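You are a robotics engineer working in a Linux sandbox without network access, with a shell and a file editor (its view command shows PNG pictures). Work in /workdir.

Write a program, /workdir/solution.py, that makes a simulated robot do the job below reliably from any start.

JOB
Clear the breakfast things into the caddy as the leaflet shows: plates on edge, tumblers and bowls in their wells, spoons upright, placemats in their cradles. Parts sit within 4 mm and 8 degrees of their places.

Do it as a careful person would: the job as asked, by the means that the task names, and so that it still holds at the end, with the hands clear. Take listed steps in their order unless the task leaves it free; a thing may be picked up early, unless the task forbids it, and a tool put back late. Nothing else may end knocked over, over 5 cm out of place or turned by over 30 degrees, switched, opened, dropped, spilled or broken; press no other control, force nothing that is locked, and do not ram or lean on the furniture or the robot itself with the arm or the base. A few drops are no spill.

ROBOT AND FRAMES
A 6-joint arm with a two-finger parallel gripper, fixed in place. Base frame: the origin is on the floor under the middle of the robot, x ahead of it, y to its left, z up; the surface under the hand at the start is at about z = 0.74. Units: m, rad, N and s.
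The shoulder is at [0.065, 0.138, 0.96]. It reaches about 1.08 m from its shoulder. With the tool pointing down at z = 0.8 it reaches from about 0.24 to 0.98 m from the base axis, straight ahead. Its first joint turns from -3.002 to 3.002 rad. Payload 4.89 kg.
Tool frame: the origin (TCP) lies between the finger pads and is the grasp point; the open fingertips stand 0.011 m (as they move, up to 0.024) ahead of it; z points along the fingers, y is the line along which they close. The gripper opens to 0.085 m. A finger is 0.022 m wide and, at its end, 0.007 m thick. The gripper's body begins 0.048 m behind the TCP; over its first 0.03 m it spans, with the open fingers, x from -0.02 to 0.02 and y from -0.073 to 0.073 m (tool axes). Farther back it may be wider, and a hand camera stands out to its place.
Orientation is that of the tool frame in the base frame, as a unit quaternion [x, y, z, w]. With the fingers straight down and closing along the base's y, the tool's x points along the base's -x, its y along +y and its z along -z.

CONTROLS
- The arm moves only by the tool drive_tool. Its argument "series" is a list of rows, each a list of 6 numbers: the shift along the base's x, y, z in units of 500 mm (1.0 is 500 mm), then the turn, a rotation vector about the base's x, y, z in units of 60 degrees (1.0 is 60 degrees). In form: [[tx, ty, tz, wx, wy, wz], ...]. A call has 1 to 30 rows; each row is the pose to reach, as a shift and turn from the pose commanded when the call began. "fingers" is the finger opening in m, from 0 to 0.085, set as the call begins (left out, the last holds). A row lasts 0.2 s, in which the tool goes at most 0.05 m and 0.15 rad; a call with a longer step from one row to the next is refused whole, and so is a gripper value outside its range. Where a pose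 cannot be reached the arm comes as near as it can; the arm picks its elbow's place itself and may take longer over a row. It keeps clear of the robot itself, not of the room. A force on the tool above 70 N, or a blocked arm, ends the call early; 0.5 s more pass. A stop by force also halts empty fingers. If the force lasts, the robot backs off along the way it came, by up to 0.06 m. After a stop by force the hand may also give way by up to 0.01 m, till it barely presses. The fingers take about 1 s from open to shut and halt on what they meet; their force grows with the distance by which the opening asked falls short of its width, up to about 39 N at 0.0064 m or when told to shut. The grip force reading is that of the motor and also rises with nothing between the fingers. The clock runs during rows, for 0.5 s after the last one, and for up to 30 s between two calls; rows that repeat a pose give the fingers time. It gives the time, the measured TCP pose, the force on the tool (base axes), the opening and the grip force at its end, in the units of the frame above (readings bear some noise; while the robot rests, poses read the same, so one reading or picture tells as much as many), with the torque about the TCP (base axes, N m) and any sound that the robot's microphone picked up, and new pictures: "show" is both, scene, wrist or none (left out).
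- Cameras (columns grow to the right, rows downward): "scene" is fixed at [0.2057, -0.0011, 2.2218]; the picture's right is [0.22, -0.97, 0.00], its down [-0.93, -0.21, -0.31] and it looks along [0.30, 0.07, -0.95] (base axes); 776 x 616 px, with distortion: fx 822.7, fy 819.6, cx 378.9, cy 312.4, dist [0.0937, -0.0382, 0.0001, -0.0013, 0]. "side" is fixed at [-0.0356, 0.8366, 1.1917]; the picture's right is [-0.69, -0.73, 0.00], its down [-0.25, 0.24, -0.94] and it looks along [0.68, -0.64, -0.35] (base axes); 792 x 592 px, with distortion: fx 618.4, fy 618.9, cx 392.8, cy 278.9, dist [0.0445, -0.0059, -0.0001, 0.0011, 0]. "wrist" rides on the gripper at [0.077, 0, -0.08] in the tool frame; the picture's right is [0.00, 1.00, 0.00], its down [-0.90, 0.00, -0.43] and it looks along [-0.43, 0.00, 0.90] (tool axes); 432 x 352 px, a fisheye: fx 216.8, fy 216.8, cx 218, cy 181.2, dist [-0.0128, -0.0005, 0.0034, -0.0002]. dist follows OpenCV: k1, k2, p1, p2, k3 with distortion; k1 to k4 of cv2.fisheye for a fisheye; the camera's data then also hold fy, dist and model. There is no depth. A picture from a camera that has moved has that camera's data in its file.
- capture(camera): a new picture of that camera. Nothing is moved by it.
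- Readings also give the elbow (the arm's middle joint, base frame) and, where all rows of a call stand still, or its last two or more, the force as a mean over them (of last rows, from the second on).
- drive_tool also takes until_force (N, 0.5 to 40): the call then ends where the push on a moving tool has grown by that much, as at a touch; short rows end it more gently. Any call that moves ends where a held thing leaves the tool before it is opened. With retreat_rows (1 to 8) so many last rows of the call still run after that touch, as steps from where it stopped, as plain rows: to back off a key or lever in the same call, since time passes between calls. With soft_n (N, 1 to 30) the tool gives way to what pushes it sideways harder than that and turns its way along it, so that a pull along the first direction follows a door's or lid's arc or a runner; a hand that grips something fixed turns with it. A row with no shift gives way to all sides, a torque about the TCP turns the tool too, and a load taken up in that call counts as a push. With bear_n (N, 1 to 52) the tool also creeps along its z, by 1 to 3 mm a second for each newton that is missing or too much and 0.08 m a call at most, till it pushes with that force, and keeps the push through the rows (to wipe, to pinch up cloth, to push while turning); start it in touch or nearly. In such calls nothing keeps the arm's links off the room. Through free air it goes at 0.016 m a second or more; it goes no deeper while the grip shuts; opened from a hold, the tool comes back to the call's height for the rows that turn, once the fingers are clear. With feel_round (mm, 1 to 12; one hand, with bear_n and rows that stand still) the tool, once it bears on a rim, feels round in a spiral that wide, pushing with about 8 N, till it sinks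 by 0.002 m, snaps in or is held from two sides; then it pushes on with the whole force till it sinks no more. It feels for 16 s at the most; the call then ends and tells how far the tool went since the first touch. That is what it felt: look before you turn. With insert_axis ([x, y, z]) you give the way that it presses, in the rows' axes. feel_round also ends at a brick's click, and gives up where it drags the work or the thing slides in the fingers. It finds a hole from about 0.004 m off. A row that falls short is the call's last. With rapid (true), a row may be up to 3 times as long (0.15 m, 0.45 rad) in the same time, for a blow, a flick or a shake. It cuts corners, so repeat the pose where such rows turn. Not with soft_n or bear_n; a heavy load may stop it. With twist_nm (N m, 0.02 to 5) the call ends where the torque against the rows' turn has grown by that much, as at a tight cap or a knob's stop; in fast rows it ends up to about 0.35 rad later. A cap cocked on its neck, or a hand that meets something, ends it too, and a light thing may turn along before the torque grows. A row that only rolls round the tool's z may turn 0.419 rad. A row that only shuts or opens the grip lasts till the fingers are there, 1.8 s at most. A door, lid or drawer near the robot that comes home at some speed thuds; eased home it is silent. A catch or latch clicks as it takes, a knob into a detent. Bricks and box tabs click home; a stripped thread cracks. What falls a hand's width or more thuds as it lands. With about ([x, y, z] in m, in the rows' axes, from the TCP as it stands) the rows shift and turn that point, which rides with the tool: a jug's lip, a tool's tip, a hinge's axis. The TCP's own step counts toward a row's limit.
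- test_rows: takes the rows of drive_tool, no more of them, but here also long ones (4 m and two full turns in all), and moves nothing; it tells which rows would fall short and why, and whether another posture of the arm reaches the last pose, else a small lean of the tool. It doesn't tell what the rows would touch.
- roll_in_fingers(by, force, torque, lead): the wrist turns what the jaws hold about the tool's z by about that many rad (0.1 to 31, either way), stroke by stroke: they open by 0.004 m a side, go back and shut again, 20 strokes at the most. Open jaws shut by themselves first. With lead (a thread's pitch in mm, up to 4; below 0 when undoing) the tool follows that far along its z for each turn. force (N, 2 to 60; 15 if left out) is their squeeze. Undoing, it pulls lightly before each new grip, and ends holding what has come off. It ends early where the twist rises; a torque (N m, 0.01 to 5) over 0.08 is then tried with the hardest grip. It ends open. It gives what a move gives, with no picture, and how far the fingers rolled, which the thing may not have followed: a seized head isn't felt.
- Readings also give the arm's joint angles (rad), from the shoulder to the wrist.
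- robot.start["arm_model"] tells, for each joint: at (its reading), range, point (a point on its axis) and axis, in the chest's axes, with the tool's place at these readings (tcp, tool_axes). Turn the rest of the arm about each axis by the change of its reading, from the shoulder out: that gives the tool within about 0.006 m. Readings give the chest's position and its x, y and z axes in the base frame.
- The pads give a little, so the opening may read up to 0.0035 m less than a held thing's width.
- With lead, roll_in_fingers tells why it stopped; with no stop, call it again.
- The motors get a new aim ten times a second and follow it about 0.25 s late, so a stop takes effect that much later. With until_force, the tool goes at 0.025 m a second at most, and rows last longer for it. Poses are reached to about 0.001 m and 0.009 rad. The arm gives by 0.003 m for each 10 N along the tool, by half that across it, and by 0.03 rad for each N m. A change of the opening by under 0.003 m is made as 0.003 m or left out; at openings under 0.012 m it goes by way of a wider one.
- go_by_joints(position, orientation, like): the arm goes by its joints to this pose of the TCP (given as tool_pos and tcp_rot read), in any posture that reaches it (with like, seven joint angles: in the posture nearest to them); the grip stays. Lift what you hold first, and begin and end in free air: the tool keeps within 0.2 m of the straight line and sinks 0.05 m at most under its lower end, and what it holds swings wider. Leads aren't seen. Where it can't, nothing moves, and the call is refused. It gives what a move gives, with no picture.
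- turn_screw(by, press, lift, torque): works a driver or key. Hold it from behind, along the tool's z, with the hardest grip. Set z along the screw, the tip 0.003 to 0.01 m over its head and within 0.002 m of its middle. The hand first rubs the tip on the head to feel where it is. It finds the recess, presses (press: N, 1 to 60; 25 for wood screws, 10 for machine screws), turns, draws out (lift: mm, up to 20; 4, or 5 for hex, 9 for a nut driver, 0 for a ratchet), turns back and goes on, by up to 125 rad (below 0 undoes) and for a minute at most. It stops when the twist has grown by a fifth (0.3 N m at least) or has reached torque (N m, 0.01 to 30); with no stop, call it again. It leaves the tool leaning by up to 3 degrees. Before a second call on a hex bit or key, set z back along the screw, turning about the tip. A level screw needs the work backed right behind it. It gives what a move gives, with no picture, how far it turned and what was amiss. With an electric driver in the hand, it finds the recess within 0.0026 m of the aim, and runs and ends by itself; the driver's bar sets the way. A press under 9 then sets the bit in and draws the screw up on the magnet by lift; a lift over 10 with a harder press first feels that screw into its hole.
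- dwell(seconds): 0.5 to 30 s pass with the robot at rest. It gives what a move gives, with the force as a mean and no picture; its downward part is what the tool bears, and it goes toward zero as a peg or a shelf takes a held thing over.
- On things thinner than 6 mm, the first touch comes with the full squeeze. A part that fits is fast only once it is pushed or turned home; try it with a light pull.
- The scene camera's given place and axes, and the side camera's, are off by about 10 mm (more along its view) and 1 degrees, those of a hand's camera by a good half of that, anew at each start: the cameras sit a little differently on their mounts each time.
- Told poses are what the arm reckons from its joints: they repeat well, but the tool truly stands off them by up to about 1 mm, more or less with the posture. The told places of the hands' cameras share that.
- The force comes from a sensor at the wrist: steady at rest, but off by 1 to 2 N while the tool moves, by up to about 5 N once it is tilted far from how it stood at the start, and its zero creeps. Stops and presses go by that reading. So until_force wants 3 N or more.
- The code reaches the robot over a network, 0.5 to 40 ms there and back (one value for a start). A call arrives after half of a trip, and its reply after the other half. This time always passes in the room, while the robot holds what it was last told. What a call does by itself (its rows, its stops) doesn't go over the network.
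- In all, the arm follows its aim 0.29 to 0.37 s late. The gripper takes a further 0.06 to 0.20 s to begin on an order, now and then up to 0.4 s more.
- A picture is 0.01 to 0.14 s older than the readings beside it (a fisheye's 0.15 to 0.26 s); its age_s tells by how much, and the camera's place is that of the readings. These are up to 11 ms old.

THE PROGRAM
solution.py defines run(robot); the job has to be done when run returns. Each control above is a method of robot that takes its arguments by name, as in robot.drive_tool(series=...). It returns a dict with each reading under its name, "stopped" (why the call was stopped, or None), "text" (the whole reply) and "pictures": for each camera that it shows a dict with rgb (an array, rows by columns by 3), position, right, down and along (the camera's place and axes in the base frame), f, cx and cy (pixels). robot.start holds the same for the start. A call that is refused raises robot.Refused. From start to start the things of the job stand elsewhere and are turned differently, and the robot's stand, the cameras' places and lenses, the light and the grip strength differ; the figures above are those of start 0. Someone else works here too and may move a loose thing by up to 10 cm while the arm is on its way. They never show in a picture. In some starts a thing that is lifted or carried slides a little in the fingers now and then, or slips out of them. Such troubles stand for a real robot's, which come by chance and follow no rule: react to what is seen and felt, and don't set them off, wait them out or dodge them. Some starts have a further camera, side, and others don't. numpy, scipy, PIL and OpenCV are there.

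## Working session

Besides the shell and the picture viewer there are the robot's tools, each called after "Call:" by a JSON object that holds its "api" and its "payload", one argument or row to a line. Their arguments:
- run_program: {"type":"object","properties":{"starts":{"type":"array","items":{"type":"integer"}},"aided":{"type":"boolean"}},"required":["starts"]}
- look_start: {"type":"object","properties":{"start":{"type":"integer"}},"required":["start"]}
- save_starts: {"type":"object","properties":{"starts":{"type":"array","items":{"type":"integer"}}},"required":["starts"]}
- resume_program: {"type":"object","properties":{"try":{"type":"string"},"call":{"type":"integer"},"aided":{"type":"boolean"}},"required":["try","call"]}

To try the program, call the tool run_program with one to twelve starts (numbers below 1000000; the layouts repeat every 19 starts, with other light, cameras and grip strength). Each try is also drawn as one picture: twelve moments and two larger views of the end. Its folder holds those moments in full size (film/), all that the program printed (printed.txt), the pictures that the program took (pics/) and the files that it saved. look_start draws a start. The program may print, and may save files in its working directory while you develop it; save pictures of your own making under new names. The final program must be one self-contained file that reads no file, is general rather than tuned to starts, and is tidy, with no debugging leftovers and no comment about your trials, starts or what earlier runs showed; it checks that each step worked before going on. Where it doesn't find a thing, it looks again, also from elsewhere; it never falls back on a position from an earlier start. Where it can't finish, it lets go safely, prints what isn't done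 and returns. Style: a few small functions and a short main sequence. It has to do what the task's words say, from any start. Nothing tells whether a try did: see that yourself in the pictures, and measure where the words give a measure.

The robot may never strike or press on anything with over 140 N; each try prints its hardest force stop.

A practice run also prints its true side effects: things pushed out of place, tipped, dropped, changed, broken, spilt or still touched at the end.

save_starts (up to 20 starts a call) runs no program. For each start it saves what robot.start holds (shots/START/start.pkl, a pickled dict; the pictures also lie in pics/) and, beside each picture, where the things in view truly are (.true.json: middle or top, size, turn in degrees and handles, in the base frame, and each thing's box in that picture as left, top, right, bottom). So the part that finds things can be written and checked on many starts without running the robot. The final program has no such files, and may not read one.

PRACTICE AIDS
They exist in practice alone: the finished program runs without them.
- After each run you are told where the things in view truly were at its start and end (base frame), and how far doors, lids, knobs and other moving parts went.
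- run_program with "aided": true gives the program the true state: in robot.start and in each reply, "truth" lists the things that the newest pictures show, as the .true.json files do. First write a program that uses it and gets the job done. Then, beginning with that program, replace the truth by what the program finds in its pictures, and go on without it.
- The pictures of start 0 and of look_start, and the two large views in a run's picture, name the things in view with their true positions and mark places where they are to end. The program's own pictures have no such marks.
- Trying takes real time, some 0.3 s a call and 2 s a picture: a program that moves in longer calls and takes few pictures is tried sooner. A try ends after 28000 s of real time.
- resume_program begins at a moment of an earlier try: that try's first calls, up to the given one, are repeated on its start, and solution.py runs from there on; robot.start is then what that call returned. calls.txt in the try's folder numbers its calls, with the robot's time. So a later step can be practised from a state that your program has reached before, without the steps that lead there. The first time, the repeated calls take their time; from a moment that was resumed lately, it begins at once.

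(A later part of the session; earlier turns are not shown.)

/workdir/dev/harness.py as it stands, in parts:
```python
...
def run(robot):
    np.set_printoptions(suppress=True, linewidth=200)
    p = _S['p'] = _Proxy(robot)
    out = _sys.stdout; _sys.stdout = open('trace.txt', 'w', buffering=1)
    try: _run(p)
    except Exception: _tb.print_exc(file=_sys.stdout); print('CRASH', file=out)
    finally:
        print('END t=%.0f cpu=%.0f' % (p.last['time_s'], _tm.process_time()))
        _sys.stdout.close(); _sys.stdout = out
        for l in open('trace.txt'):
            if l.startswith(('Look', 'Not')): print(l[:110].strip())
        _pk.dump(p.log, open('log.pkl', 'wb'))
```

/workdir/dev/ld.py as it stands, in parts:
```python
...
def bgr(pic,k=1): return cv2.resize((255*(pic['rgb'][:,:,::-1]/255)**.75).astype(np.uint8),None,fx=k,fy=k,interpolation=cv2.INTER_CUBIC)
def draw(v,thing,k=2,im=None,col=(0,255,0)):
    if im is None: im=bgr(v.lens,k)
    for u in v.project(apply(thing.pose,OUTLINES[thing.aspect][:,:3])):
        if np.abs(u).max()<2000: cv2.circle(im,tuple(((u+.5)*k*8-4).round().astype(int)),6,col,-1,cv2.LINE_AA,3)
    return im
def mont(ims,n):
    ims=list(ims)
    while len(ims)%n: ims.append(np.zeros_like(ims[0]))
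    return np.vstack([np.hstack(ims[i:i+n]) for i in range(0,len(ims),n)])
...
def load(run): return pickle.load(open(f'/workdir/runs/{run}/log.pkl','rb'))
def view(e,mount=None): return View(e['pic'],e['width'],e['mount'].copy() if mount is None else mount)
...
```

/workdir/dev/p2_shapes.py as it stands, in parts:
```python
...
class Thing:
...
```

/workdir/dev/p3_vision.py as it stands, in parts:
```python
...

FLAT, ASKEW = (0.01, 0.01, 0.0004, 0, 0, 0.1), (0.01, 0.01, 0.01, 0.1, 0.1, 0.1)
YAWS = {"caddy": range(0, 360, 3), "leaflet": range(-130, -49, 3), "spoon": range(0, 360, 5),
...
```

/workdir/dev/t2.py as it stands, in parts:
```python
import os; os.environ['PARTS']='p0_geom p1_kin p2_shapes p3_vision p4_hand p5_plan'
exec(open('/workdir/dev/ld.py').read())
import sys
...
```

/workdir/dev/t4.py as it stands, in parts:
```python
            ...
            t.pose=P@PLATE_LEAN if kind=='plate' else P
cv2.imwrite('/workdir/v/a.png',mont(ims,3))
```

```bash
cd /workdir; sed -i "s/if l.startswith(('Look', 'Not')): print(l\[:110\].strip())/if l.startswith(('Look', 'Not')): _S.setdefault('said', []).append(l[:90].strip())\n        import collections; print(dict(collections.Counter(_S.get('said', []))))/" dev/harness.py; grep -v "^    \[pic" runs/010_start14/trace.txt | cut -c1-170 | grep -v "force on the tool changed" | head -150
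```

```text
  fit find_caddy caddy n6 share 0.81 sight 3.25 moved [-1.7  1.6  1.7] 0.1deg err [1.7 2.4 0. ]
  fit explore caddy n6 share 0.89 sight 3.25 moved [ 1.7  4.1 -0. ] 0.2deg err [-0.1 -1.7  0. ]
  fit explore caddy n10 share 0.87 sight 6.49 moved [-0.  -2.1 -0.4] 0.2deg err [-0.   0.3  0. ]
  fit explore caddy n10 share 0.87 sight 6.51 moved [ 0.  -0.  -0.1] 0.0deg err [-0.   0.4  0. ]
  fit update caddy n4 share 0.86 sight 3.17 moved [ 0.  0. -0.] 0.0deg err [-0.1  0.3  0. ]
  cand plate 0.93(0.88 s2.5 [ 0.575 -0.235  0.75 ] t0) 0.89(0.84 s3.1 [0.559 0.36  0.75 ] t0)
  cand tumbler 0.99(0.94 s2.2 [0.902 0.304 0.783] t0) 0.85(0.80 s2.2 [ 0.753 -0.293  0.783] t0) 0.32(0.27 s2.0 [0.528 0.406 0.783] t0) 0.28(0.35 s1.0 [0.329 0.727 0.782] 
  cand bowl 1.00(0.95 s3.0 [0.714 0.347 0.759] t0) 0.91(0.86 s4.0 [ 0.735 -0.185  0.759] t0) 0.45(0.40 s2.3 [0.921 0.34  0.759] t0) 0.28(0.23 s1.5 [ 0.531 -0.201  0.759] 
  cand spoon 0.92(0.87 s2.1 [0.804 0.377 0.746] t89) 0.84(0.79 s1.9 [0.794 0.316 0.746] t90) 0.78(0.73 s4.0 [ 0.825 -0.261  0.746] t89) 0.67(0.62 s4.0 [ 0.824 -0.2    0.7
  cand placemat 0.75(0.70 s2.4 [0.659 0.555 0.758] t89) 0.68(0.63 s2.3 [ 0.607 -0.409  0.758] t89) 0.62(0.57 s2.3 [0.637 0.555 0.758] t89) 0.59(0.54 s2.6 [0.692 0.555 0.7
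== plate from [0.559 0.36  0.75 ] to [0.764 0.155 0.843] opening 0.016  t=44 cpu=14
  fit grasp plate n1 share 0.98 sight 0.78 moved [-0.9  0.4  0.1] 1.9deg err [-0.7  0.1  0.2]
  fit check_grip plate n1 share 0.94 sight 0.62 moved [ 0.3 -1.2 -2.4] 0.8deg err [0.3 0.4 0.7]
  fit check_grip plate n1 share 0.80 sight 0.62 moved [-1.5  0.2  0.1] 0.6deg err [0.1 0.4 1. ]
  fit transfer plate n1 share 0.39 sight 0.36 moved [-0.9  0.4 -0.3] 0.6deg err [ 0.9  0.  -1.6]
  misfit 0.00 [0. 0. 0.]
== plate from [ 0.575 -0.235  0.75 ] to [0.732 0.155 0.843] opening 0.016  t=98 cpu=16
  fit grasp plate n1 share 0.97 sight 0.78 moved [ 0.7 -0.2  0.1] 2.8deg err [-0.8  0.4 -0.2]
  fit check placemat n1 share 0.79 sight 0.81 moved [3.5 0.5 0.3] 0.1deg err [-0.9  0.1 -1. ]
  fit check_grip plate n1 share 0.99 sight 0.62 moved [-0.4  0.3 -4. ] 0.8deg err [ 0.2 -1.3  0.5]
  fit check_grip plate n1 share 0.66 sight 0.62 moved [-2.4 -0.  -0. ] 1.0deg err [ 0.1 -1.1  1.8]
  fit transfer plate n1 share 0.76 sight 0.33 moved [-1.1  0.9 -1.4] 0.3deg err [ 0.9 -0.5 -0.6]
  misfit 0.00 [0. 0. 0.]
== tumbler from [ 0.753 -0.293  0.783] to [0.752 0.012 0.795] opening 0.078  t=144 cpu=18
  fit grasp tumbler n1 share 1.00 sight 1.00 moved [ 0.4 -0.3  0.2] 1.5deg err [-0.7 -0.1 -0.8]
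  fit check bowl n1 share 0.97 sight 1.00 moved [ 1.1 -0.7  0.1] 1.0deg err [-0.7  0.7 -0.3]
  fit check spoon n1 share 0.61 sight 1.00 moved [-0.7 -0.1 -0. ] 1.0deg err [0.6 0.  0. ]
  fit check placemat n1 share 0.80 sight 0.74 moved [1.8 0.9 0.1] 0.3deg err [ 0.8 -0.4 -0.8]
  fit check_grip tumbler n1 share 0.76 sight 0.56 moved [ 0.2  0.6 -1. ] 0.1deg err [-1.2 -0.7  0.1]
  fit check_grip tumbler n1 share 0.78 sight 0.56 moved [ 0.3  0.4 -0.6] 0.3deg err [-0.9 -1.7  0.5]
  fit check caddy n1 share 0.77 sight 0.48 moved [0.  0.3 0.3] 0.2deg err [-0.1  0.   0. ]
  fit transfer tumbler n1 share 1.00 sight 1.00 moved [ 0.  -1.  -0.2] 0.4deg err [-0.1 -0.  -1.3]
  misfit 0.30 [ 1.   0.  -0.2]
== tumbler from [0.902 0.304 0.783] to [ 0.752 -0.067  0.795] opening 0.078  t=177 cpu=20
  fit grasp tumbler n1 share 0.98 sight 1.00 moved [0.1 1.4 0.2] 0.0deg err [ 0.6 -0.7 -0.7]
  fit check bowl n1 share 1.00 sight 0.73 moved [0.1 1.9 0.1] 0.2deg err [-0.8 -0.6  0.1]
  fit check spoon n1 share 0.78 sight 1.00 moved [ 1.4  0.5 -0.1] 1.5deg err [-0.6  0.8  0.1]
  fit check_grip tumbler n1 share 0.78 sight 0.58 moved [0.2 0.  0.2] 0.2deg err [ 0.5 -0.4 -0.1]
  fit check_grip tumbler n1 share 0.50 sight 0.58 moved [-0.1 -0.2 -0.2] 0.3deg err [ 0.1  0.3 -0.1]
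  fit check caddy n1 share 0.71 sight 0.50 moved [-0.4 -0.4  0.4] 0.1deg err [0.3 0.7 0. ]
  fit check bowl n1 share 0.96 sight 0.54 moved [ 0.6 -0.1  0. ] 0.0deg err [-0.2  0.2 -0.2]
  fit check spoon n1 share 0.75 sight 0.40 moved [ 3.1  1.1 -0. ] 3.1deg err [-3.2 -1.1  0. ]
  feel short 1.5 deliver
  fit transfer tumbler n1 share 0.93 sight 1.00 moved [ 0.4  0.2 -0.6] 0.3deg err [-0.4  0.5 -0.9]
  misfit 0.17 [-0.2  0.4 -0.6]
== bowl from [ 0.735 -0.185  0.759] to [0.674 0.012 0.772] opening 0.085  t=211 cpu=23
  fit grasp bowl n1 share 1.00 sight 1.00 moved [ 0.9 -0.3  0.2] 1.3deg err [-0.5  0.4 -0.4]
  fit check spoon n1 share 0.76 sight 0.64 moved [ 0.8 -0.8 -0. ] 0.8deg err [-1.   0.7  0. ]
  fit check_grip bowl n1 share 0.99 sight 0.71 moved [ 0.2 -0.7 -1. ] 0.2deg err [-1.   0.2 -0.5]
  fit check_grip bowl n1 share 0.99 sight 0.71 moved [-0.   0.3 -0.4] 0.1deg err [-1.2  0.2  0.1]
  fit check caddy n1 share 0.82 sight 0.41 moved [0.4 0.6 0.1] 0.1deg err [-0.4 -0.2  0. ]
  fit check spoon n1 share 0.80 sight 0.66 moved [ 0.1  2.  -0. ] 0.5deg err [-0.3 -2.1 -0. ]
  fit transfer bowl n1 share 0.98 sight 1.00 moved [-0.3 -0.4 -0.8] 0.1deg err [-0.8  0.2 -0.2]
  misfit 0.22 [ 0.4 -0.3 -0.8]
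== bowl from [0.714 0.347 0.759] to [ 0.674 -0.067  0.772] opening 0.085  t=242 cpu=25
  fit grasp bowl n1 share 0.98 sight 1.00 moved [-0.4  1.5  0.2] 1.5deg err [-0.4 -0.2  0. ]
  fit check spoon n1 share 0.84 sight 0.98 moved [ 0.6  2.8 -0. ] 0.7deg err [ 0.2 -1.5  0.1]
  fit check placemat n1 share 0.44 sight 0.41 moved [ 2.8  1.8 -0. ] 0.6deg err [ 1.3 -0.7 -0.5]
  fit check_grip bowl n1 share 1.00 sight 0.69 moved [0.8 0.4 0.6] 0.2deg err [-0.6 -0.8 -0.3]
  fit check_grip bowl n1 share 0.87 sight 0.69 moved [-0.1 -0.1 -0.4] 0.1deg err [-0.9 -0.1 -0.3]
  fit check spoon n1 share 0.72 sight 0.60 moved [-1.2  3.2 -0. ] 0.8deg err [ 1.  -3.3  0. ]
  feel short 2.0 deliver
  fit transfer bowl n1 share 1.00 sight 1.00 moved [-1.1 -0.6 -0.3] 0.3deg err [-0.9  0.3 -0.7]
  misfit 0.32 [ 0.6 -1.1 -0.3]
== spoon from [0.804 0.377 0.746] to [0.78  0.39  0.746] opening 0.022  t=280 cpu=30
  fit grasp spoon n1 share 0.75 sight 1.00 moved [0.7 1.1 0.1] 0.7deg err [ 0.   0.2 -0.1]
  fit check_grip spoon n1 share 0.73 sight 0.64 moved [-0.7  0.5  1.4] 1.5deg err [ 0.9 -0.2 -1. ]
  fit check_grip spoon n1 share 0.70 sight 0.63 moved [-0.1 -0.3 -1. ] 0.6deg err [ 1.2  0.  -1.1]
  feel short 1.9 deliver
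  fit transfer spoon n1 share 0.72 sight 1.00 moved [ 0.2 -0.3  0.2] 0.3deg err [ 0.8  0.3 -0.2]
  misfit 55.89 [-195.6  114.7  -79.3]
== spoon from [0.78  0.39  0.746] to [0.665 0.194 0.825] opening 0.022  t=319 cpu=31
  fit grasp spoon n1 share 0.92 sight 0.90 moved [0.3 2.5 0. ] 0.5deg err [ 0.5 -2.2 -0.2]
  fit check_grip spoon n1 share 0.86 sight 0.48 moved [ 0.   0.7 -3.4] 1.5deg err [ 0.7 -2.4  3.1]
  fit check_grip spoon n1 share 0.88 sight 0.51 moved [ 0.2  0.6 -3.5] 1.2deg err [-2.2 -2.5  3.8]
  fit transfer spoon n1 share 0.67 sight 0.56 moved [ 0.2  1.2 -2.7] 0.3deg err [-2.5 -4.3  2.3]
  misfit 0.78 [-1.2  0.2 -2.7]
== spoon from [ 0.825 -0.261  0.746] to [ 0.78  -0.27   0.746] opening 0.022  t=381 cpu=36
  fit grasp spoon n1 share 0.71 sight 0.98 moved [ 1.3 -1.9 -0.1] 0.7deg err [-1.5  1.8  0.1]
  fit check_grip spoon n1 share 0.68 sight 0.44 moved [ 0.  -1.9 -1.2] 6.9deg err [-0.7  3.7  1.4]
  fit check_grip spoon n1 share 0.74 sight 0.44 moved [0.1 1.5 0.8] 2.4deg err [-0.8  2.1  0.9]
  fit transfer spoon n1 share 0.65 sight 0.92 moved [-1.8  0.7  0. ] 0.3deg err [-1.2  1.3 -0. ]
  misfit 109.52 [383.3 113.2 -79.4]
== spoon from [ 0.778 -0.269  0.746] to [0.665 0.114 0.825] opening 0.022  t=416 cpu=37
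  fit grasp spoon n1 share 0.95 sight 0.91 moved [-1.4  0.5  0. ] 0.8deg err [ 0.2  0.8 -0. ]
  fit check_grip spoon n1 share 0.83 sight 0.49 moved [-0.4 -0.1 -4.5] 2.2deg err [-0.3  0.8  3.6]
  fit check_grip spoon n1 share 0.82 sight 0.49 moved [-0.5 -0.1 -0.9] 1.1deg err [-2.   0.4  0.5]
  fit transfer spoon n1 share 0.69 sight 0.58 moved [ 2.3 -0.3 -1.8] 1.0deg err [-3.5  0.2  0.3]
  misfit 0.66 [ 0.3  2.3 -1.8]
== placemat from [ 0.607 -0.409  0.758] to [0.604 0.07  0.77 ] opening 0.055  t=476 cpu=38
  fit grasp placemat n1 share 0.87 sight 0.90 moved [3.8 0.7 0.4] 0.3deg err [-1.2 -0.1 -1.1]
  fit check_grip placemat n1 share 0.71 sight 0.62 moved [-3.7 -0.8  1.6] 0.8deg err [ 2.6  0.5 -3.5]
  fit check_grip placemat n1 share 0.29 sight 0.64 moved [-0.5  0.4 -0.3] 0.6deg err [-0.9  2.7 -2.9]
Looking again: the placemat is not held properly
  fit update bowl n2 share 1.00 sight 0.50 moved [-0.  -0.1  0.2] 1.2deg err [-0.8  0.3 -0.9]
  fit update tumbler n1 share 0.00 sight 0.00 moved [0. 0. 0.] 0.0deg err [-0.4  0.5 -0.9]
  cand placemat 0.83(0.78 s4.0 [ 0.608 -0.408  0.757] t90) 0.72(0.77 s4.0 [ 0.611 -0.408  0.757] t90) 0.70(0.65 s4.0 [ 0.629 -0.408  0.757] t89) 0.69(0.64 s4.0 [ 0.585 -0
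== placemat from [ 0.608 -0.408  0.757] to [0.604 0.07  0.77 ] opening 0.055  t=541 cpu=48
  fit grasp placemat n1 share 0.87 sight 0.90 moved [2.9 0.2 0.4] 0.0deg err [-1.1 -0.1 -0.7]
  fit check_grip placemat n1 share 0.67 sight 0.62 moved [-3.6 -0.5  2.2] 1.3deg err [ 2.9  0.8 -3.1]
  fit check_grip placemat n1 share 0.27 sight 0.63 moved [-0.5  0.8 -0.6] 0.3deg err [-0.7  2.1 -3.1]
Looking again: the placemat is not held properly
  fit update bowl n2 share 1.00 sight 0.50 moved [ 0.3 -0.   0.2] 0.5deg err [-1.1  0.4 -1.1]
  fit update tumbler n1 share 0.00 sight 0.00 moved [0. 0. 0.] 0.0deg err [-0.4  0.5 -0.9]
  cand placemat 0.82(0.77 s4.0 [ 0.608 -0.407  0.758] t90) 0.71(0.76 s4.0 [ 0.612 -0.407  0.758] t90) 0.69(0.64 s4.0 [ 0.586 -0.407  0.758] t90) 0.68(0.63 s4.0 [ 0.633 -0
== placemat from [ 0.608 -0.407  0.758] to [0.604 0.07  0.77 ] opening 0.055  t=611 cpu=58
  fit grasp placemat n1 share 0.85 sight 0.90 moved [3.5 0.5 0.4] 0.0deg err [-2.4  0.9 -0.1]
  fit check_grip placemat n1 share 0.65 sight 0.62 moved [-3.6 -0.6  1.7] 0.9deg err [ 1.   0.2 -3.1]
  fit check_grip placemat n1 share 0.27 sight 0.64 moved [-0.2  0.2 -1.2] 0.4deg err [-0.6  1.3 -2. ]
Looking again: the placemat is not held properly
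  fit update bowl n2 share 1.00 sight 0.50 moved [ 0.1 -0.1  0. ] 0.4deg err [-1.2  0.5 -1.2]
  fit update tumbler n1 share 0.00 sight 0.00 moved [0. 0. 0.] 0.0deg err [-0.4  0.5 -0.9]
  cand placemat 0.82(0.77 s4.0 [ 0.609 -0.41   0.758] t89) 0.73(0.78 s4.0 [ 0.607 -0.41   0.757] t89) 0.70(0.65 s4.0 [ 0.586 -0.41   0.757] t89) 0.67(0.62 s4.0 [ 0.636 -0
== placemat from [ 0.609 -0.41   0.758] to [0.604 0.07  0.77 ] opening 0.055  t=681 cpu=67
  fit grasp placemat n1 share 0.88 sight 0.90 moved [2.7 0.5 0.4] 0.1deg err [-2.3  0.4  0.1]
  fit check_grip placemat n1 share 0.71 sight 0.62 moved [-5.1 -0.5  2.8] 1.0deg err [ 2.3 -0.  -3.3]
  fit check_grip placemat n1 share 0.27 sight 0.61 moved [-0.5  1.2 -0.9] 0.3deg err [-1.1  1.9 -2.6]
Looking again: the placemat is not held properly
  fit update bowl n2 share 1.00 sight 0.50 moved [-0.2  0.5  0.1] 0.3deg err [-1.1 -0.1 -1.3]
  fit update tumbler n1 share 0.00 sight 0.00 moved [0. 0. 0.] 0.0deg err [-0.4  0.5 -0.9]
  cand placemat 0.82(0.77 s4.0 [ 0.611 -0.411  0.758] t89) 0.73(0.78 s4.0 [ 0.612 -0.411  0.758] t90) 0.70(0.65 s4.0 [ 0.585 -0.411  0.758] t90) 0.68(0.63 s4.0 [ 0.635 -0
== placemat from [ 0.611 -0.411  0.758] to [0.604 0.07  0.77 ] opening 0.055  t=751 cpu=75
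  fit grasp placemat n1 share 0.88 sight 0.89 moved [-0.4  0.4  0.4] 0.1deg err [-1.5  0.7  0.1]
  fit check_grip placemat n1 share 0.68 sight 0.62 moved [-3.8 -0.5  3.1] 0.7deg err [ 2.1  0.3 -3.2]
  fit check_grip placemat n1 share 0.27 sight 0.63 moved [-0.4  1.  -1.2] 0.3deg err [-0.7  2.2 -2.7]
Looking again: the placemat is not held properly
  fit update bowl n2 share 1.00 sight 0.46 moved [-0.1 -0.  -0.2] 0.5deg err [-0.9 -0.  -1.1]
  fit update tumbler n1 share 0.00 sight 0.00 moved [0. 0. 0.] 0.0deg err [-0.4  0.5 -0.9]
  cand placemat 0.81(0.76 s4.0 [ 0.609 -0.412  0.757] t89) 0.72(0.77 s4.0 [ 0.611 -0.412  0.757] t89) 0.69(0.64 s4.0 [ 0.585 -0.412  0.757] t89) 0.68(0.63 s4.0 [ 0.634 -0
== placemat from [ 0.609 -0.412  0.757] to [0.604 0.07  0.77 ] opening 0.055  t=820 cpu=84
  fit grasp placemat n1 share 0.85 sight 0.90 moved [1.  0.3 0.4] 0.0deg err [-1.2 -0.   0.2]
  fit check_grip placemat n1 share 0.70 sight 0.62 moved [-3.4 -0.6  2.7] 0.9deg err [ 2.5  0.  -3.3]
  fit check_grip placemat n1 share 0.27 sight 0.64 moved [-0.4  0.9 -1. ] 0.3deg err [-0.9  2.4 -2.6]
Looking again: the placemat is not held properly
  fit update bowl n2 share 1.00 sight 0.48 moved [-0.2  0.1 -0. ] 0.2deg err [-0.7 -0.1 -1.1]
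  fit update tumbler n1 share 0.00 sight 0.00 moved [0. 0. 0.] 0.0deg err [-0.4  0.5 -0.9]
  cand placemat 0.80(0.75 s4.0 [ 0.609 -0.411  0.758] t90) 0.71(0.76 s4.0 [ 0.611 -0.411  0.758] t90) 0.69(0.64 s4.0 [ 0.585 -0.41   0.758] t90) 0.67(0.62 s4.0 [ 0.634 -0
== placemat from [ 0.609 -0.411  0.758] to [0.604 0.07  0.77 ] opening 0.055  t=889 cpu=94
  fit grasp placemat n1 share 0.85 sight 0.90 moved [1.7 0.5 0.4] 0.0deg err [-1.5  0.2 -0.1]
  fit check_grip placemat n1 share 0.68 sight 0.63 moved [-4.1 -0.6  2.7] 0.9deg err [ 2.6  0.8 -3.2]
  fit check_grip placemat n1 share 0.24 sight 0.63 moved [-0.3  0.9 -0.7] 0.3deg err [-0.8  2.2 -2.8]
Looking again: the placemat is not held properly
  fit update bowl n2 share 1.00 sight 0.46 moved [ 0.5 -0.3  0.1] 0.2deg err [-1.2  0.1 -1.2]
  fit update tumbler n1 share 0.00 sight 0.00 moved [0. 0. 0.] 0.0deg err [-0.4  0.5 -0.9]
  cand placemat 0.81(0.76 s4.0 [ 0.61  -0.413  0.758] t90) 0.73(0.78 s4.0 [ 0.611 -0.413  0.758] t90) 0.69(0.64 s4.0 [ 0.585 -0.413  0.758] t89) 0.68(0.63 s4.0 [ 0.634 -0
== placemat from [ 0.61  -0.413  0.758] to [0.604 0.07  0.77 ] opening 0.055  t=957 cpu=103
  fit grasp placemat n1 share 0.87 sight 0.89 moved [1.2 0.6 0.5] 0.1deg err [-1.8  0.4 -0.1]
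  fit check_grip placemat n1 share 0.70 sight 0.62 moved [-4.7 -0.2  2.4] 0.7deg err [ 2.7  0.1 -2.9]
  fit check_grip placemat n1 share 0.28 sight 0.62 moved [-0.1  0.4  0.2] 0.4deg err [-0.5  3.6 -3.5]
Looking again: the placemat is not held properly
```

```bash
cd /workdir; grep -v "^    \[pic" runs/010_start14/trace.txt | cut -c1-150 | grep -v "force on the tool changed" | tail -n +151 | tail -42; echo; cut -c1-170 runs/010_start3/trace.txt | grep -v "force on the tool changed\|fit check \|fit update" | awk '/== spoon/{f=1} f' | head -60
```

```text
== placemat from [0.66  0.555 0.758] to [0.604 0.069 0.77 ] opening 0.055  t=1136 cpu=135
  fit grasp placemat n1 share 0.89 sight 0.93 moved [3.6 0.9 0.4] 0.1deg err [-0.6  0.2 -0.9]
  fit check_grip placemat n1 share 0.87 sight 0.58 moved [-2.  -0.3  2.3] 0.5deg err [ 1.3  0.  -2.6]
  fit check_grip placemat n1 share 0.58 sight 0.58 moved [-0.4 -0.6 -0.5] 0.5deg err [-0.9  0.4 -2.7]
  feel short 3.6 deliver
  fit transfer placemat n1 share 0.58 sight 0.89 moved [-0.2  1.3  0.8] 0.4deg err [-0.1 -0.7 -2.1]
  misfit 0.54 [-1.3 -0.2  0.8]
  fit update caddy n4 share 0.66 sight 2.28 moved [ 0.1 -0.1 -0.1] 0.0deg err [-0.1  0.7  0. ]
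  fit update bowl n4 share 0.96 sight 3.98 moved [-0.2 -0.1 -0.1] 0.9deg err [-0.9  1.5  0.1]
  fit update tumbler n4 share 0.96 sight 3.33 moved [ 0.4 -0.5 -0.6] 0.5deg err [-2.2  3.7 -1. ]
  fit update plate n4 share 0.51 sight 1.69 moved [ 2.6  0.  -0.4] 1.7deg err [-2.6  1.1 -2.1]
  fit update spoon n4 share 0.55 sight 2.29 moved [-0.  -0.1 -0.2] 0.5deg err [-1.   0.9  1.6]
  fit update bowl n4 share 0.97 sight 4.00 moved [-0.1  0.  -0.1] 0.2deg err [-1.   1.   0.1]
  fit update tumbler n4 share 0.84 sight 4.00 moved [ 0.4 -0.  -0.4] 0.2deg err [-2.4  2.3 -1.2]
  fit update spoon n4 share 0.59 sight 2.66 moved [-0.2  0.2 -1.2] 0.7deg err [-0.3  0.6  2.2]
  fit update placemat n4 share 0.53 sight 3.98 moved [-0.2  1.3 -1.5] 0.1deg err [ 0.1 -2.  -0.6]
  fit update placemat n4 share 0.55 sight 3.93 moved [-4.   0.1 -0.6] 0.7deg err [-1.   2.7 -0.1]
  cand plate 0.60(0.55 s1.5 [0.738 0.154 0.843] t88) 0.37(0.44 s1.4 [0.779 0.157 0.832] t82) 0.32(0.27 s1.5 [0.77  0.154 0.844] t87) 0.22(0.27 s2.4 [ 
  fit update caddy n4 share 0.68 sight 2.22 moved [ 0. -0. -0.] 0.0deg err [-0.1  0.7  0. ]
  fit update bowl n4 share 0.96 sight 3.98 moved [-0.  -0.1 -0. ] 0.2deg err [-0.9  1.6  0.1]
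  fit update tumbler n5 share 0.96 sight 4.33 moved [-0.  -0.1  0.1] 0.3deg err [-2.2  3.8 -1.1]
  fit update plate n5 share 0.54 sight 2.26 moved [ 0.1 -0.1 -0.1] 0.2deg err [-2.7  1.2 -2. ]
  fit update spoon n5 share 0.56 sight 2.98 moved [ 0.1  0.2 -0.1] 0.5deg err [-1.1  0.7  1.6]
  fit update bowl n5 share 0.97 sight 5.00 moved [-0.   0.2  0.1] 0.1deg err [-0.9  0.9 -0. ]
  fit update tumbler n5 share 0.87 sight 5.00 moved [-0.1  0.2  0.2] 0.0deg err [-2.4  2.2 -1.4]
  fit update spoon n5 share 0.59 sight 3.33 moved [-0.1 -0.1 -0.1] 0.3deg err [-0.2  0.7  2.3]
  fit update placemat n4 share 0.53 sight 3.97 moved [ 0.   0.1 -0. ] 0.0deg err [ 0.1 -2.  -0.6]
  fit update placemat n4 share 0.55 sight 3.93 moved [-0.1  0.  -0.1] 0.1deg err [-1.   2.7 -0. ]
  cand plate 0.63(0.58 s2.0 [0.736 0.153 0.843] t87) 0.50(0.55 s1.9 [0.76  0.154 0.835] t97) 0.35(0.30 s2.1 [0.77  0.154 0.843] t87) 0.23(0.28 s4.4 [ 
  fit update caddy n4 share 0.69 sight 2.20 moved [0.  0.2 0.5] 0.1deg err [-0.1  0.5  0. ]
  fit update bowl n4 share 0.96 sight 4.00 moved [0.3 0.5 0.7] 0.5deg err [-1.2  1.1 -0.6]
  fit update tumbler n4 share 0.97 sight 3.21 moved [-0.1  0.4  0.5] 0.3deg err [-2.   3.4 -1.6]
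  fit update plate n4 share 0.49 sight 1.70 moved [-0.2  0.1  0.6] 0.2deg err [-2.5  1.2 -2.5]
  fit update spoon n4 share 0.53 sight 2.28 moved [ 0.1 -0.3 -0.2] 1.2deg err [-1.2  1.1  1.9]
  fit update bowl n4 share 0.98 sight 4.00 moved [ 0.2 -0.1  0.5] 0.2deg err [-1.1  1.  -0.5]
  fit update tumbler n4 share 0.84 sight 4.00 moved [-0.1  0.1  0.3] 0.2deg err [-2.3  2.  -1.8]
  fit update spoon n4 share 0.60 sight 2.66 moved [0.  0.1 0.5] 0.4deg err [-0.2  0.6  1.9]
  fit update placemat n4 share 0.57 sight 3.98 moved [-0.   0.3  0.4] 0.1deg err [ 0.1 -2.3 -1. ]
  fit update placemat n4 share 0.54 sight 3.93 moved [-0.   0.3  0.4] 0.1deg err [-1.   2.4 -0.5]
  fit update plate n4 share 0.46 sight 1.42 moved [ 0.2 -0.9  0.2] 0.5deg err [6.5 1.5 6. ]
Not done: a plate is not in its place
END t=1264 cpu=154

== spoon from [1.024 0.26  0.746] to [0.93  0.33  0.746] opening 0.045  t=80 cpu=21
    [pic 16 call 41 grasp]
  fit grasp spoon n1 share 0.82 sight 1.00 moved [-0.8 -0.8  0.1] 0.2deg err [-0.6 -0.1 -0.2]
    [call 44] stopped in row 1: the held thing left the tool; the commanded pose is  F=[-0.3, 1.1, 0.2] w=0.0
Looking again: the fingers missed the spoon
    [pic 17 call 49 tour]
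== spoon from [1.019 0.252 0.746] to [0.87  0.42  0.746] opening 0.033  t=117 cpu=24
    [pic 18 call 54 grasp]
  fit grasp spoon n1 share 0.90 sight 0.82 moved [-2.6  1.3 -0. ] 0.6deg err [ 2.2 -0.7 -0.2]
    [pic 19 call 59 check_grip]
  fit check_grip spoon n1 share 0.73 sight 0.44 moved [-1.1 -0.3  0.7] 1.6deg err [ 3.7 -1.2 -1.8]
    [pic 20 call 61 check_grip]
  fit check_grip spoon n1 share 0.86 sight 0.44 moved [ 0.   0.1 -0.7] 1.0deg err [ 3.  -0.9 -0.7]
  feel short 2.6 deliver
    [pic 21 call 66 transfer]
  fit transfer spoon n1 share 0.89 sight 0.89 moved [ 1.  -0.3 -0. ] 0.4deg err [ 3.  -0.7  0. ]
  misfit 78.03 [-273.1  134.7  -81.8]
== plate from [0.656 0.326 0.751] to [0.831 0.108 0.845] opening 0.016  t=159 cpu=26
    [pic 22 call 71 grasp]
  fit grasp plate n1 share 0.61 sight 0.76 moved [ 1.  -3.7  0.2] 0.2deg err [-0.1  3.1 -1. ]
    [pic 23 call 76 check_grip]
  fit check_grip plate n1 share 0.97 sight 0.61 moved [-0.1  0.3 -1.3] 0.7deg err [-0.7  0.6 -1.3]
    [pic 24 call 79 check_grip]
  fit check_grip plate n1 share 0.79 sight 0.61 moved [-2.3 -0.2  0.4] 0.5deg err [ 2.2  0.  -0.5]
    [pic 25 call 85 transfer]
  fit transfer plate n1 share 0.47 sight 0.36 moved [-1.8 -1.3 -0.9] 1.0deg err [ 2.5  0.7 -3.4]
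  misfit 0.00 [0. 0. 0.]
== plate from [ 0.675 -0.286  0.751] to [0.799 0.108 0.845] opening 0.016  t=208 cpu=28
    [pic 26 call 90 grasp]
  fit grasp plate n1 share 0.52 sight 0.78 moved [0.5 1.6 0.1] 5.9deg err [-0.4 -0.9 -1. ]
    [pic 27 call 95 check_grip]
  fit check_grip plate n1 share 0.98 sight 0.61 moved [ 0.1 -0.5  0.2] 0.2deg err [-0.7  0.1 -2.1]
    [pic 28 call 98 check_grip]
  fit check_grip plate n1 share 0.71 sight 0.61 moved [-1.4  0.   0.1] 0.5deg err [ 2.9 -0.3 -0.1]
    [pic 29 call 104 transfer]
  fit transfer plate n1 share 0.68 sight 0.35 moved [-2.8 -0.2 -3. ] 1.1deg err [ 2.4 -0.9 -0.2]
  misfit 0.00 [0. 0. 0.]
== tumbler from [0.915 0.19  0.783] to [ 0.816 -0.035  0.798] opening 0.078  t=255 cpu=30
    [pic 30 call 109 grasp]
  fit grasp tumbler n1 share 0.76 sight 1.00 moved [-1.6  0.7  0.2] 4.3deg err [ 2.2 -0.1 -1.3]
    [pic 31 call 114 check_grip]
  fit check_grip tumbler n1 share 0.99 sight 0.50 moved [-0.1  0.   1.8] 0.8deg err [ 1.3 -0.8 -3.4]
    [pic 32 call 116 check_grip]
  fit check_grip tumbler n1 share 0.83 sight 0.50 moved [-0.4 -0.9  0.1] 0.4deg err [ 0.1 -0.7 -2.9]
  feel short 1.7 deliver
    [pic 33 call 121 transfer]
  fit transfer tumbler n1 share 0.99 sight 1.00 moved [-0.2 -0.4  0.2] 0.6deg err [ 0.8 -1.  -4. ]
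  misfit 0.12 [ 0.4 -0.2  0.2]
== tumbler from [ 0.841 -0.371  0.783] to [ 0.815 -0.113  0.798] opening 0.078  t=291 cpu=32
    [pic 34 call 125 grasp]
  fit grasp tumbler n1 share 0.41 sight 1.00 moved [ 0.5 -1.6  0.3] 3.9deg err [-0.4  1.9 -0.9]
    [pic 35 call 130 check_grip]
  fit check_grip tumbler n1 share 0.29 sight 0.54 moved [ 0.3 -0.4  1.7] 0.8deg err [-0.5  2.6 -2.4]
Looking again: the tumbler is not held properly
    [pic 36 call 138 tour]
    [pic 37 call 140 tour]
    [pic 38 call 142 tour]
    [pic 39 call 144 tour]
  cand tumbler 1.00(0.95 s2.0 [ 0.817 -0.036  0.798] t3) 0.87(0.82 s4.0 [ 0.84  -0.37   0.783] t0) 0.82(0.87 s4.0 [ 0.841 -0.371  0.785] t2) 0.45(0.50 s1.8 [ 0.844 -0.21 
== tumbler from [ 0.84  -0.37   0.783] to [ 0.815 -0.113  0.798] opening 0.078  t=340 cpu=40
```

```bash
cd /workdir; grep -n "pic" runs/010_start14/trace.txt | awk '{printf "%s:%s ", $3, $6}' | tr -d ']' | cut -c1-1800
```

```text
0:tour 1:tour 2:tour 3:tour 4:tour 5:tour 6:tour 7:tour 8:tour 9:tour 10:grasp 11:check_grip 12:check_grip 13:transfer 14:grasp 15:check_grip 16:check_grip 17:transfer 18:grasp 19:check_grip 20:check_grip 21:transfer 22:grasp 23:check_grip 24:check_grip 25:transfer 26:grasp 27:check_grip 28:check_grip 29:transfer 30:grasp 31:check_grip 32:check_grip 33:transfer 34:grasp 35:check_grip 36:check_grip 37:transfer 38:grasp 39:check_grip 40:check_grip 41:transfer 42:grasp 43:check_grip 44:check_grip 45:transfer 46:grasp 47:check_grip 48:check_grip 49:transfer 50:grasp 51:check_grip 52:check_grip 53:tour 54:tour 55:tour 56:tour 57:grasp 58:check_grip 59:check_grip 60:tour 61:tour 62:tour 63:tour 64:grasp 65:check_grip 66:check_grip 67:tour 68:tour 69:tour 70:tour 71:grasp 72:check_grip 73:check_grip 74:tour 75:tour 76:tour 77:tour 78:grasp 79:check_grip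 80:check_grip 81:tour 82:tour 83:tour 84:tour 85:grasp 86:check_grip 87:check_grip 88:tour 89:tour 90:tour 91:tour 92:grasp 93:check_grip 94:check_grip 95:tour 96:tour 97:tour 98:tour 99:grasp 100:check_grip 101:check_grip 102:tour 103:tour 104:tour 105:tour 106:grasp 107:check_grip 108:check_grip 109:transfer 110:tour 111:tour 112:tour 113:tour 114:tour 115:tour 116:tour 117:tour 118:tour 119:tour 120:tour 121:tour 122:tour 123:tour 124:tour 125:tour 126:grasp 127:check_grip 128:check_grip 129:transfer 130:tour 131:tour 132:tour 133:tour 134:tour 135:tour 136:tour 137:tour 138:tour 139:tour 140:tour 141:tour 142:tour 143:tour 
```

```bash
cd /workdir/dev; sed -i 's/^FLAT, ASKEW = (0.01, 0.01, 0.0004, 0, 0, 0.1)/FLAT, ASKEW = (0.01, 0.01, 0, 0, 0, 0.1)/' p3_vision.py
cat > ov.py <<'E'
# overlays of known things (from the next picture's knowledge) on logged pictures
exec(open('/workdir/dev/ld.py').read())
import sys
log=load(sys.argv[1]); ims=[]; k=float(os.environ.get('K',1.3))
for i in map(int,sys.argv[2:]):
    e=log[i]; v=view(e,log[-1]['mount'].copy()); im=bgr(v.lens,k)
    if not os.environ.get('RAW'):
      for kind,p in log[min(i+int(os.environ.get('NX',0)),len(log)-1)]['known'][2:]: draw(v,Thing(kind,p),k,im)
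    cv2.putText(im,str(i),(5,20),0,.7,(0,255,255),2); ims.append(im)
cv2.imwrite('/workdir/v/a.png',mont(ims,min(len(ims),int(os.environ.get('N',3)))))
E
python3 ov.py 010_start14 13 17 50 51 52 109 130 131 132
```

```text
(no output)
```

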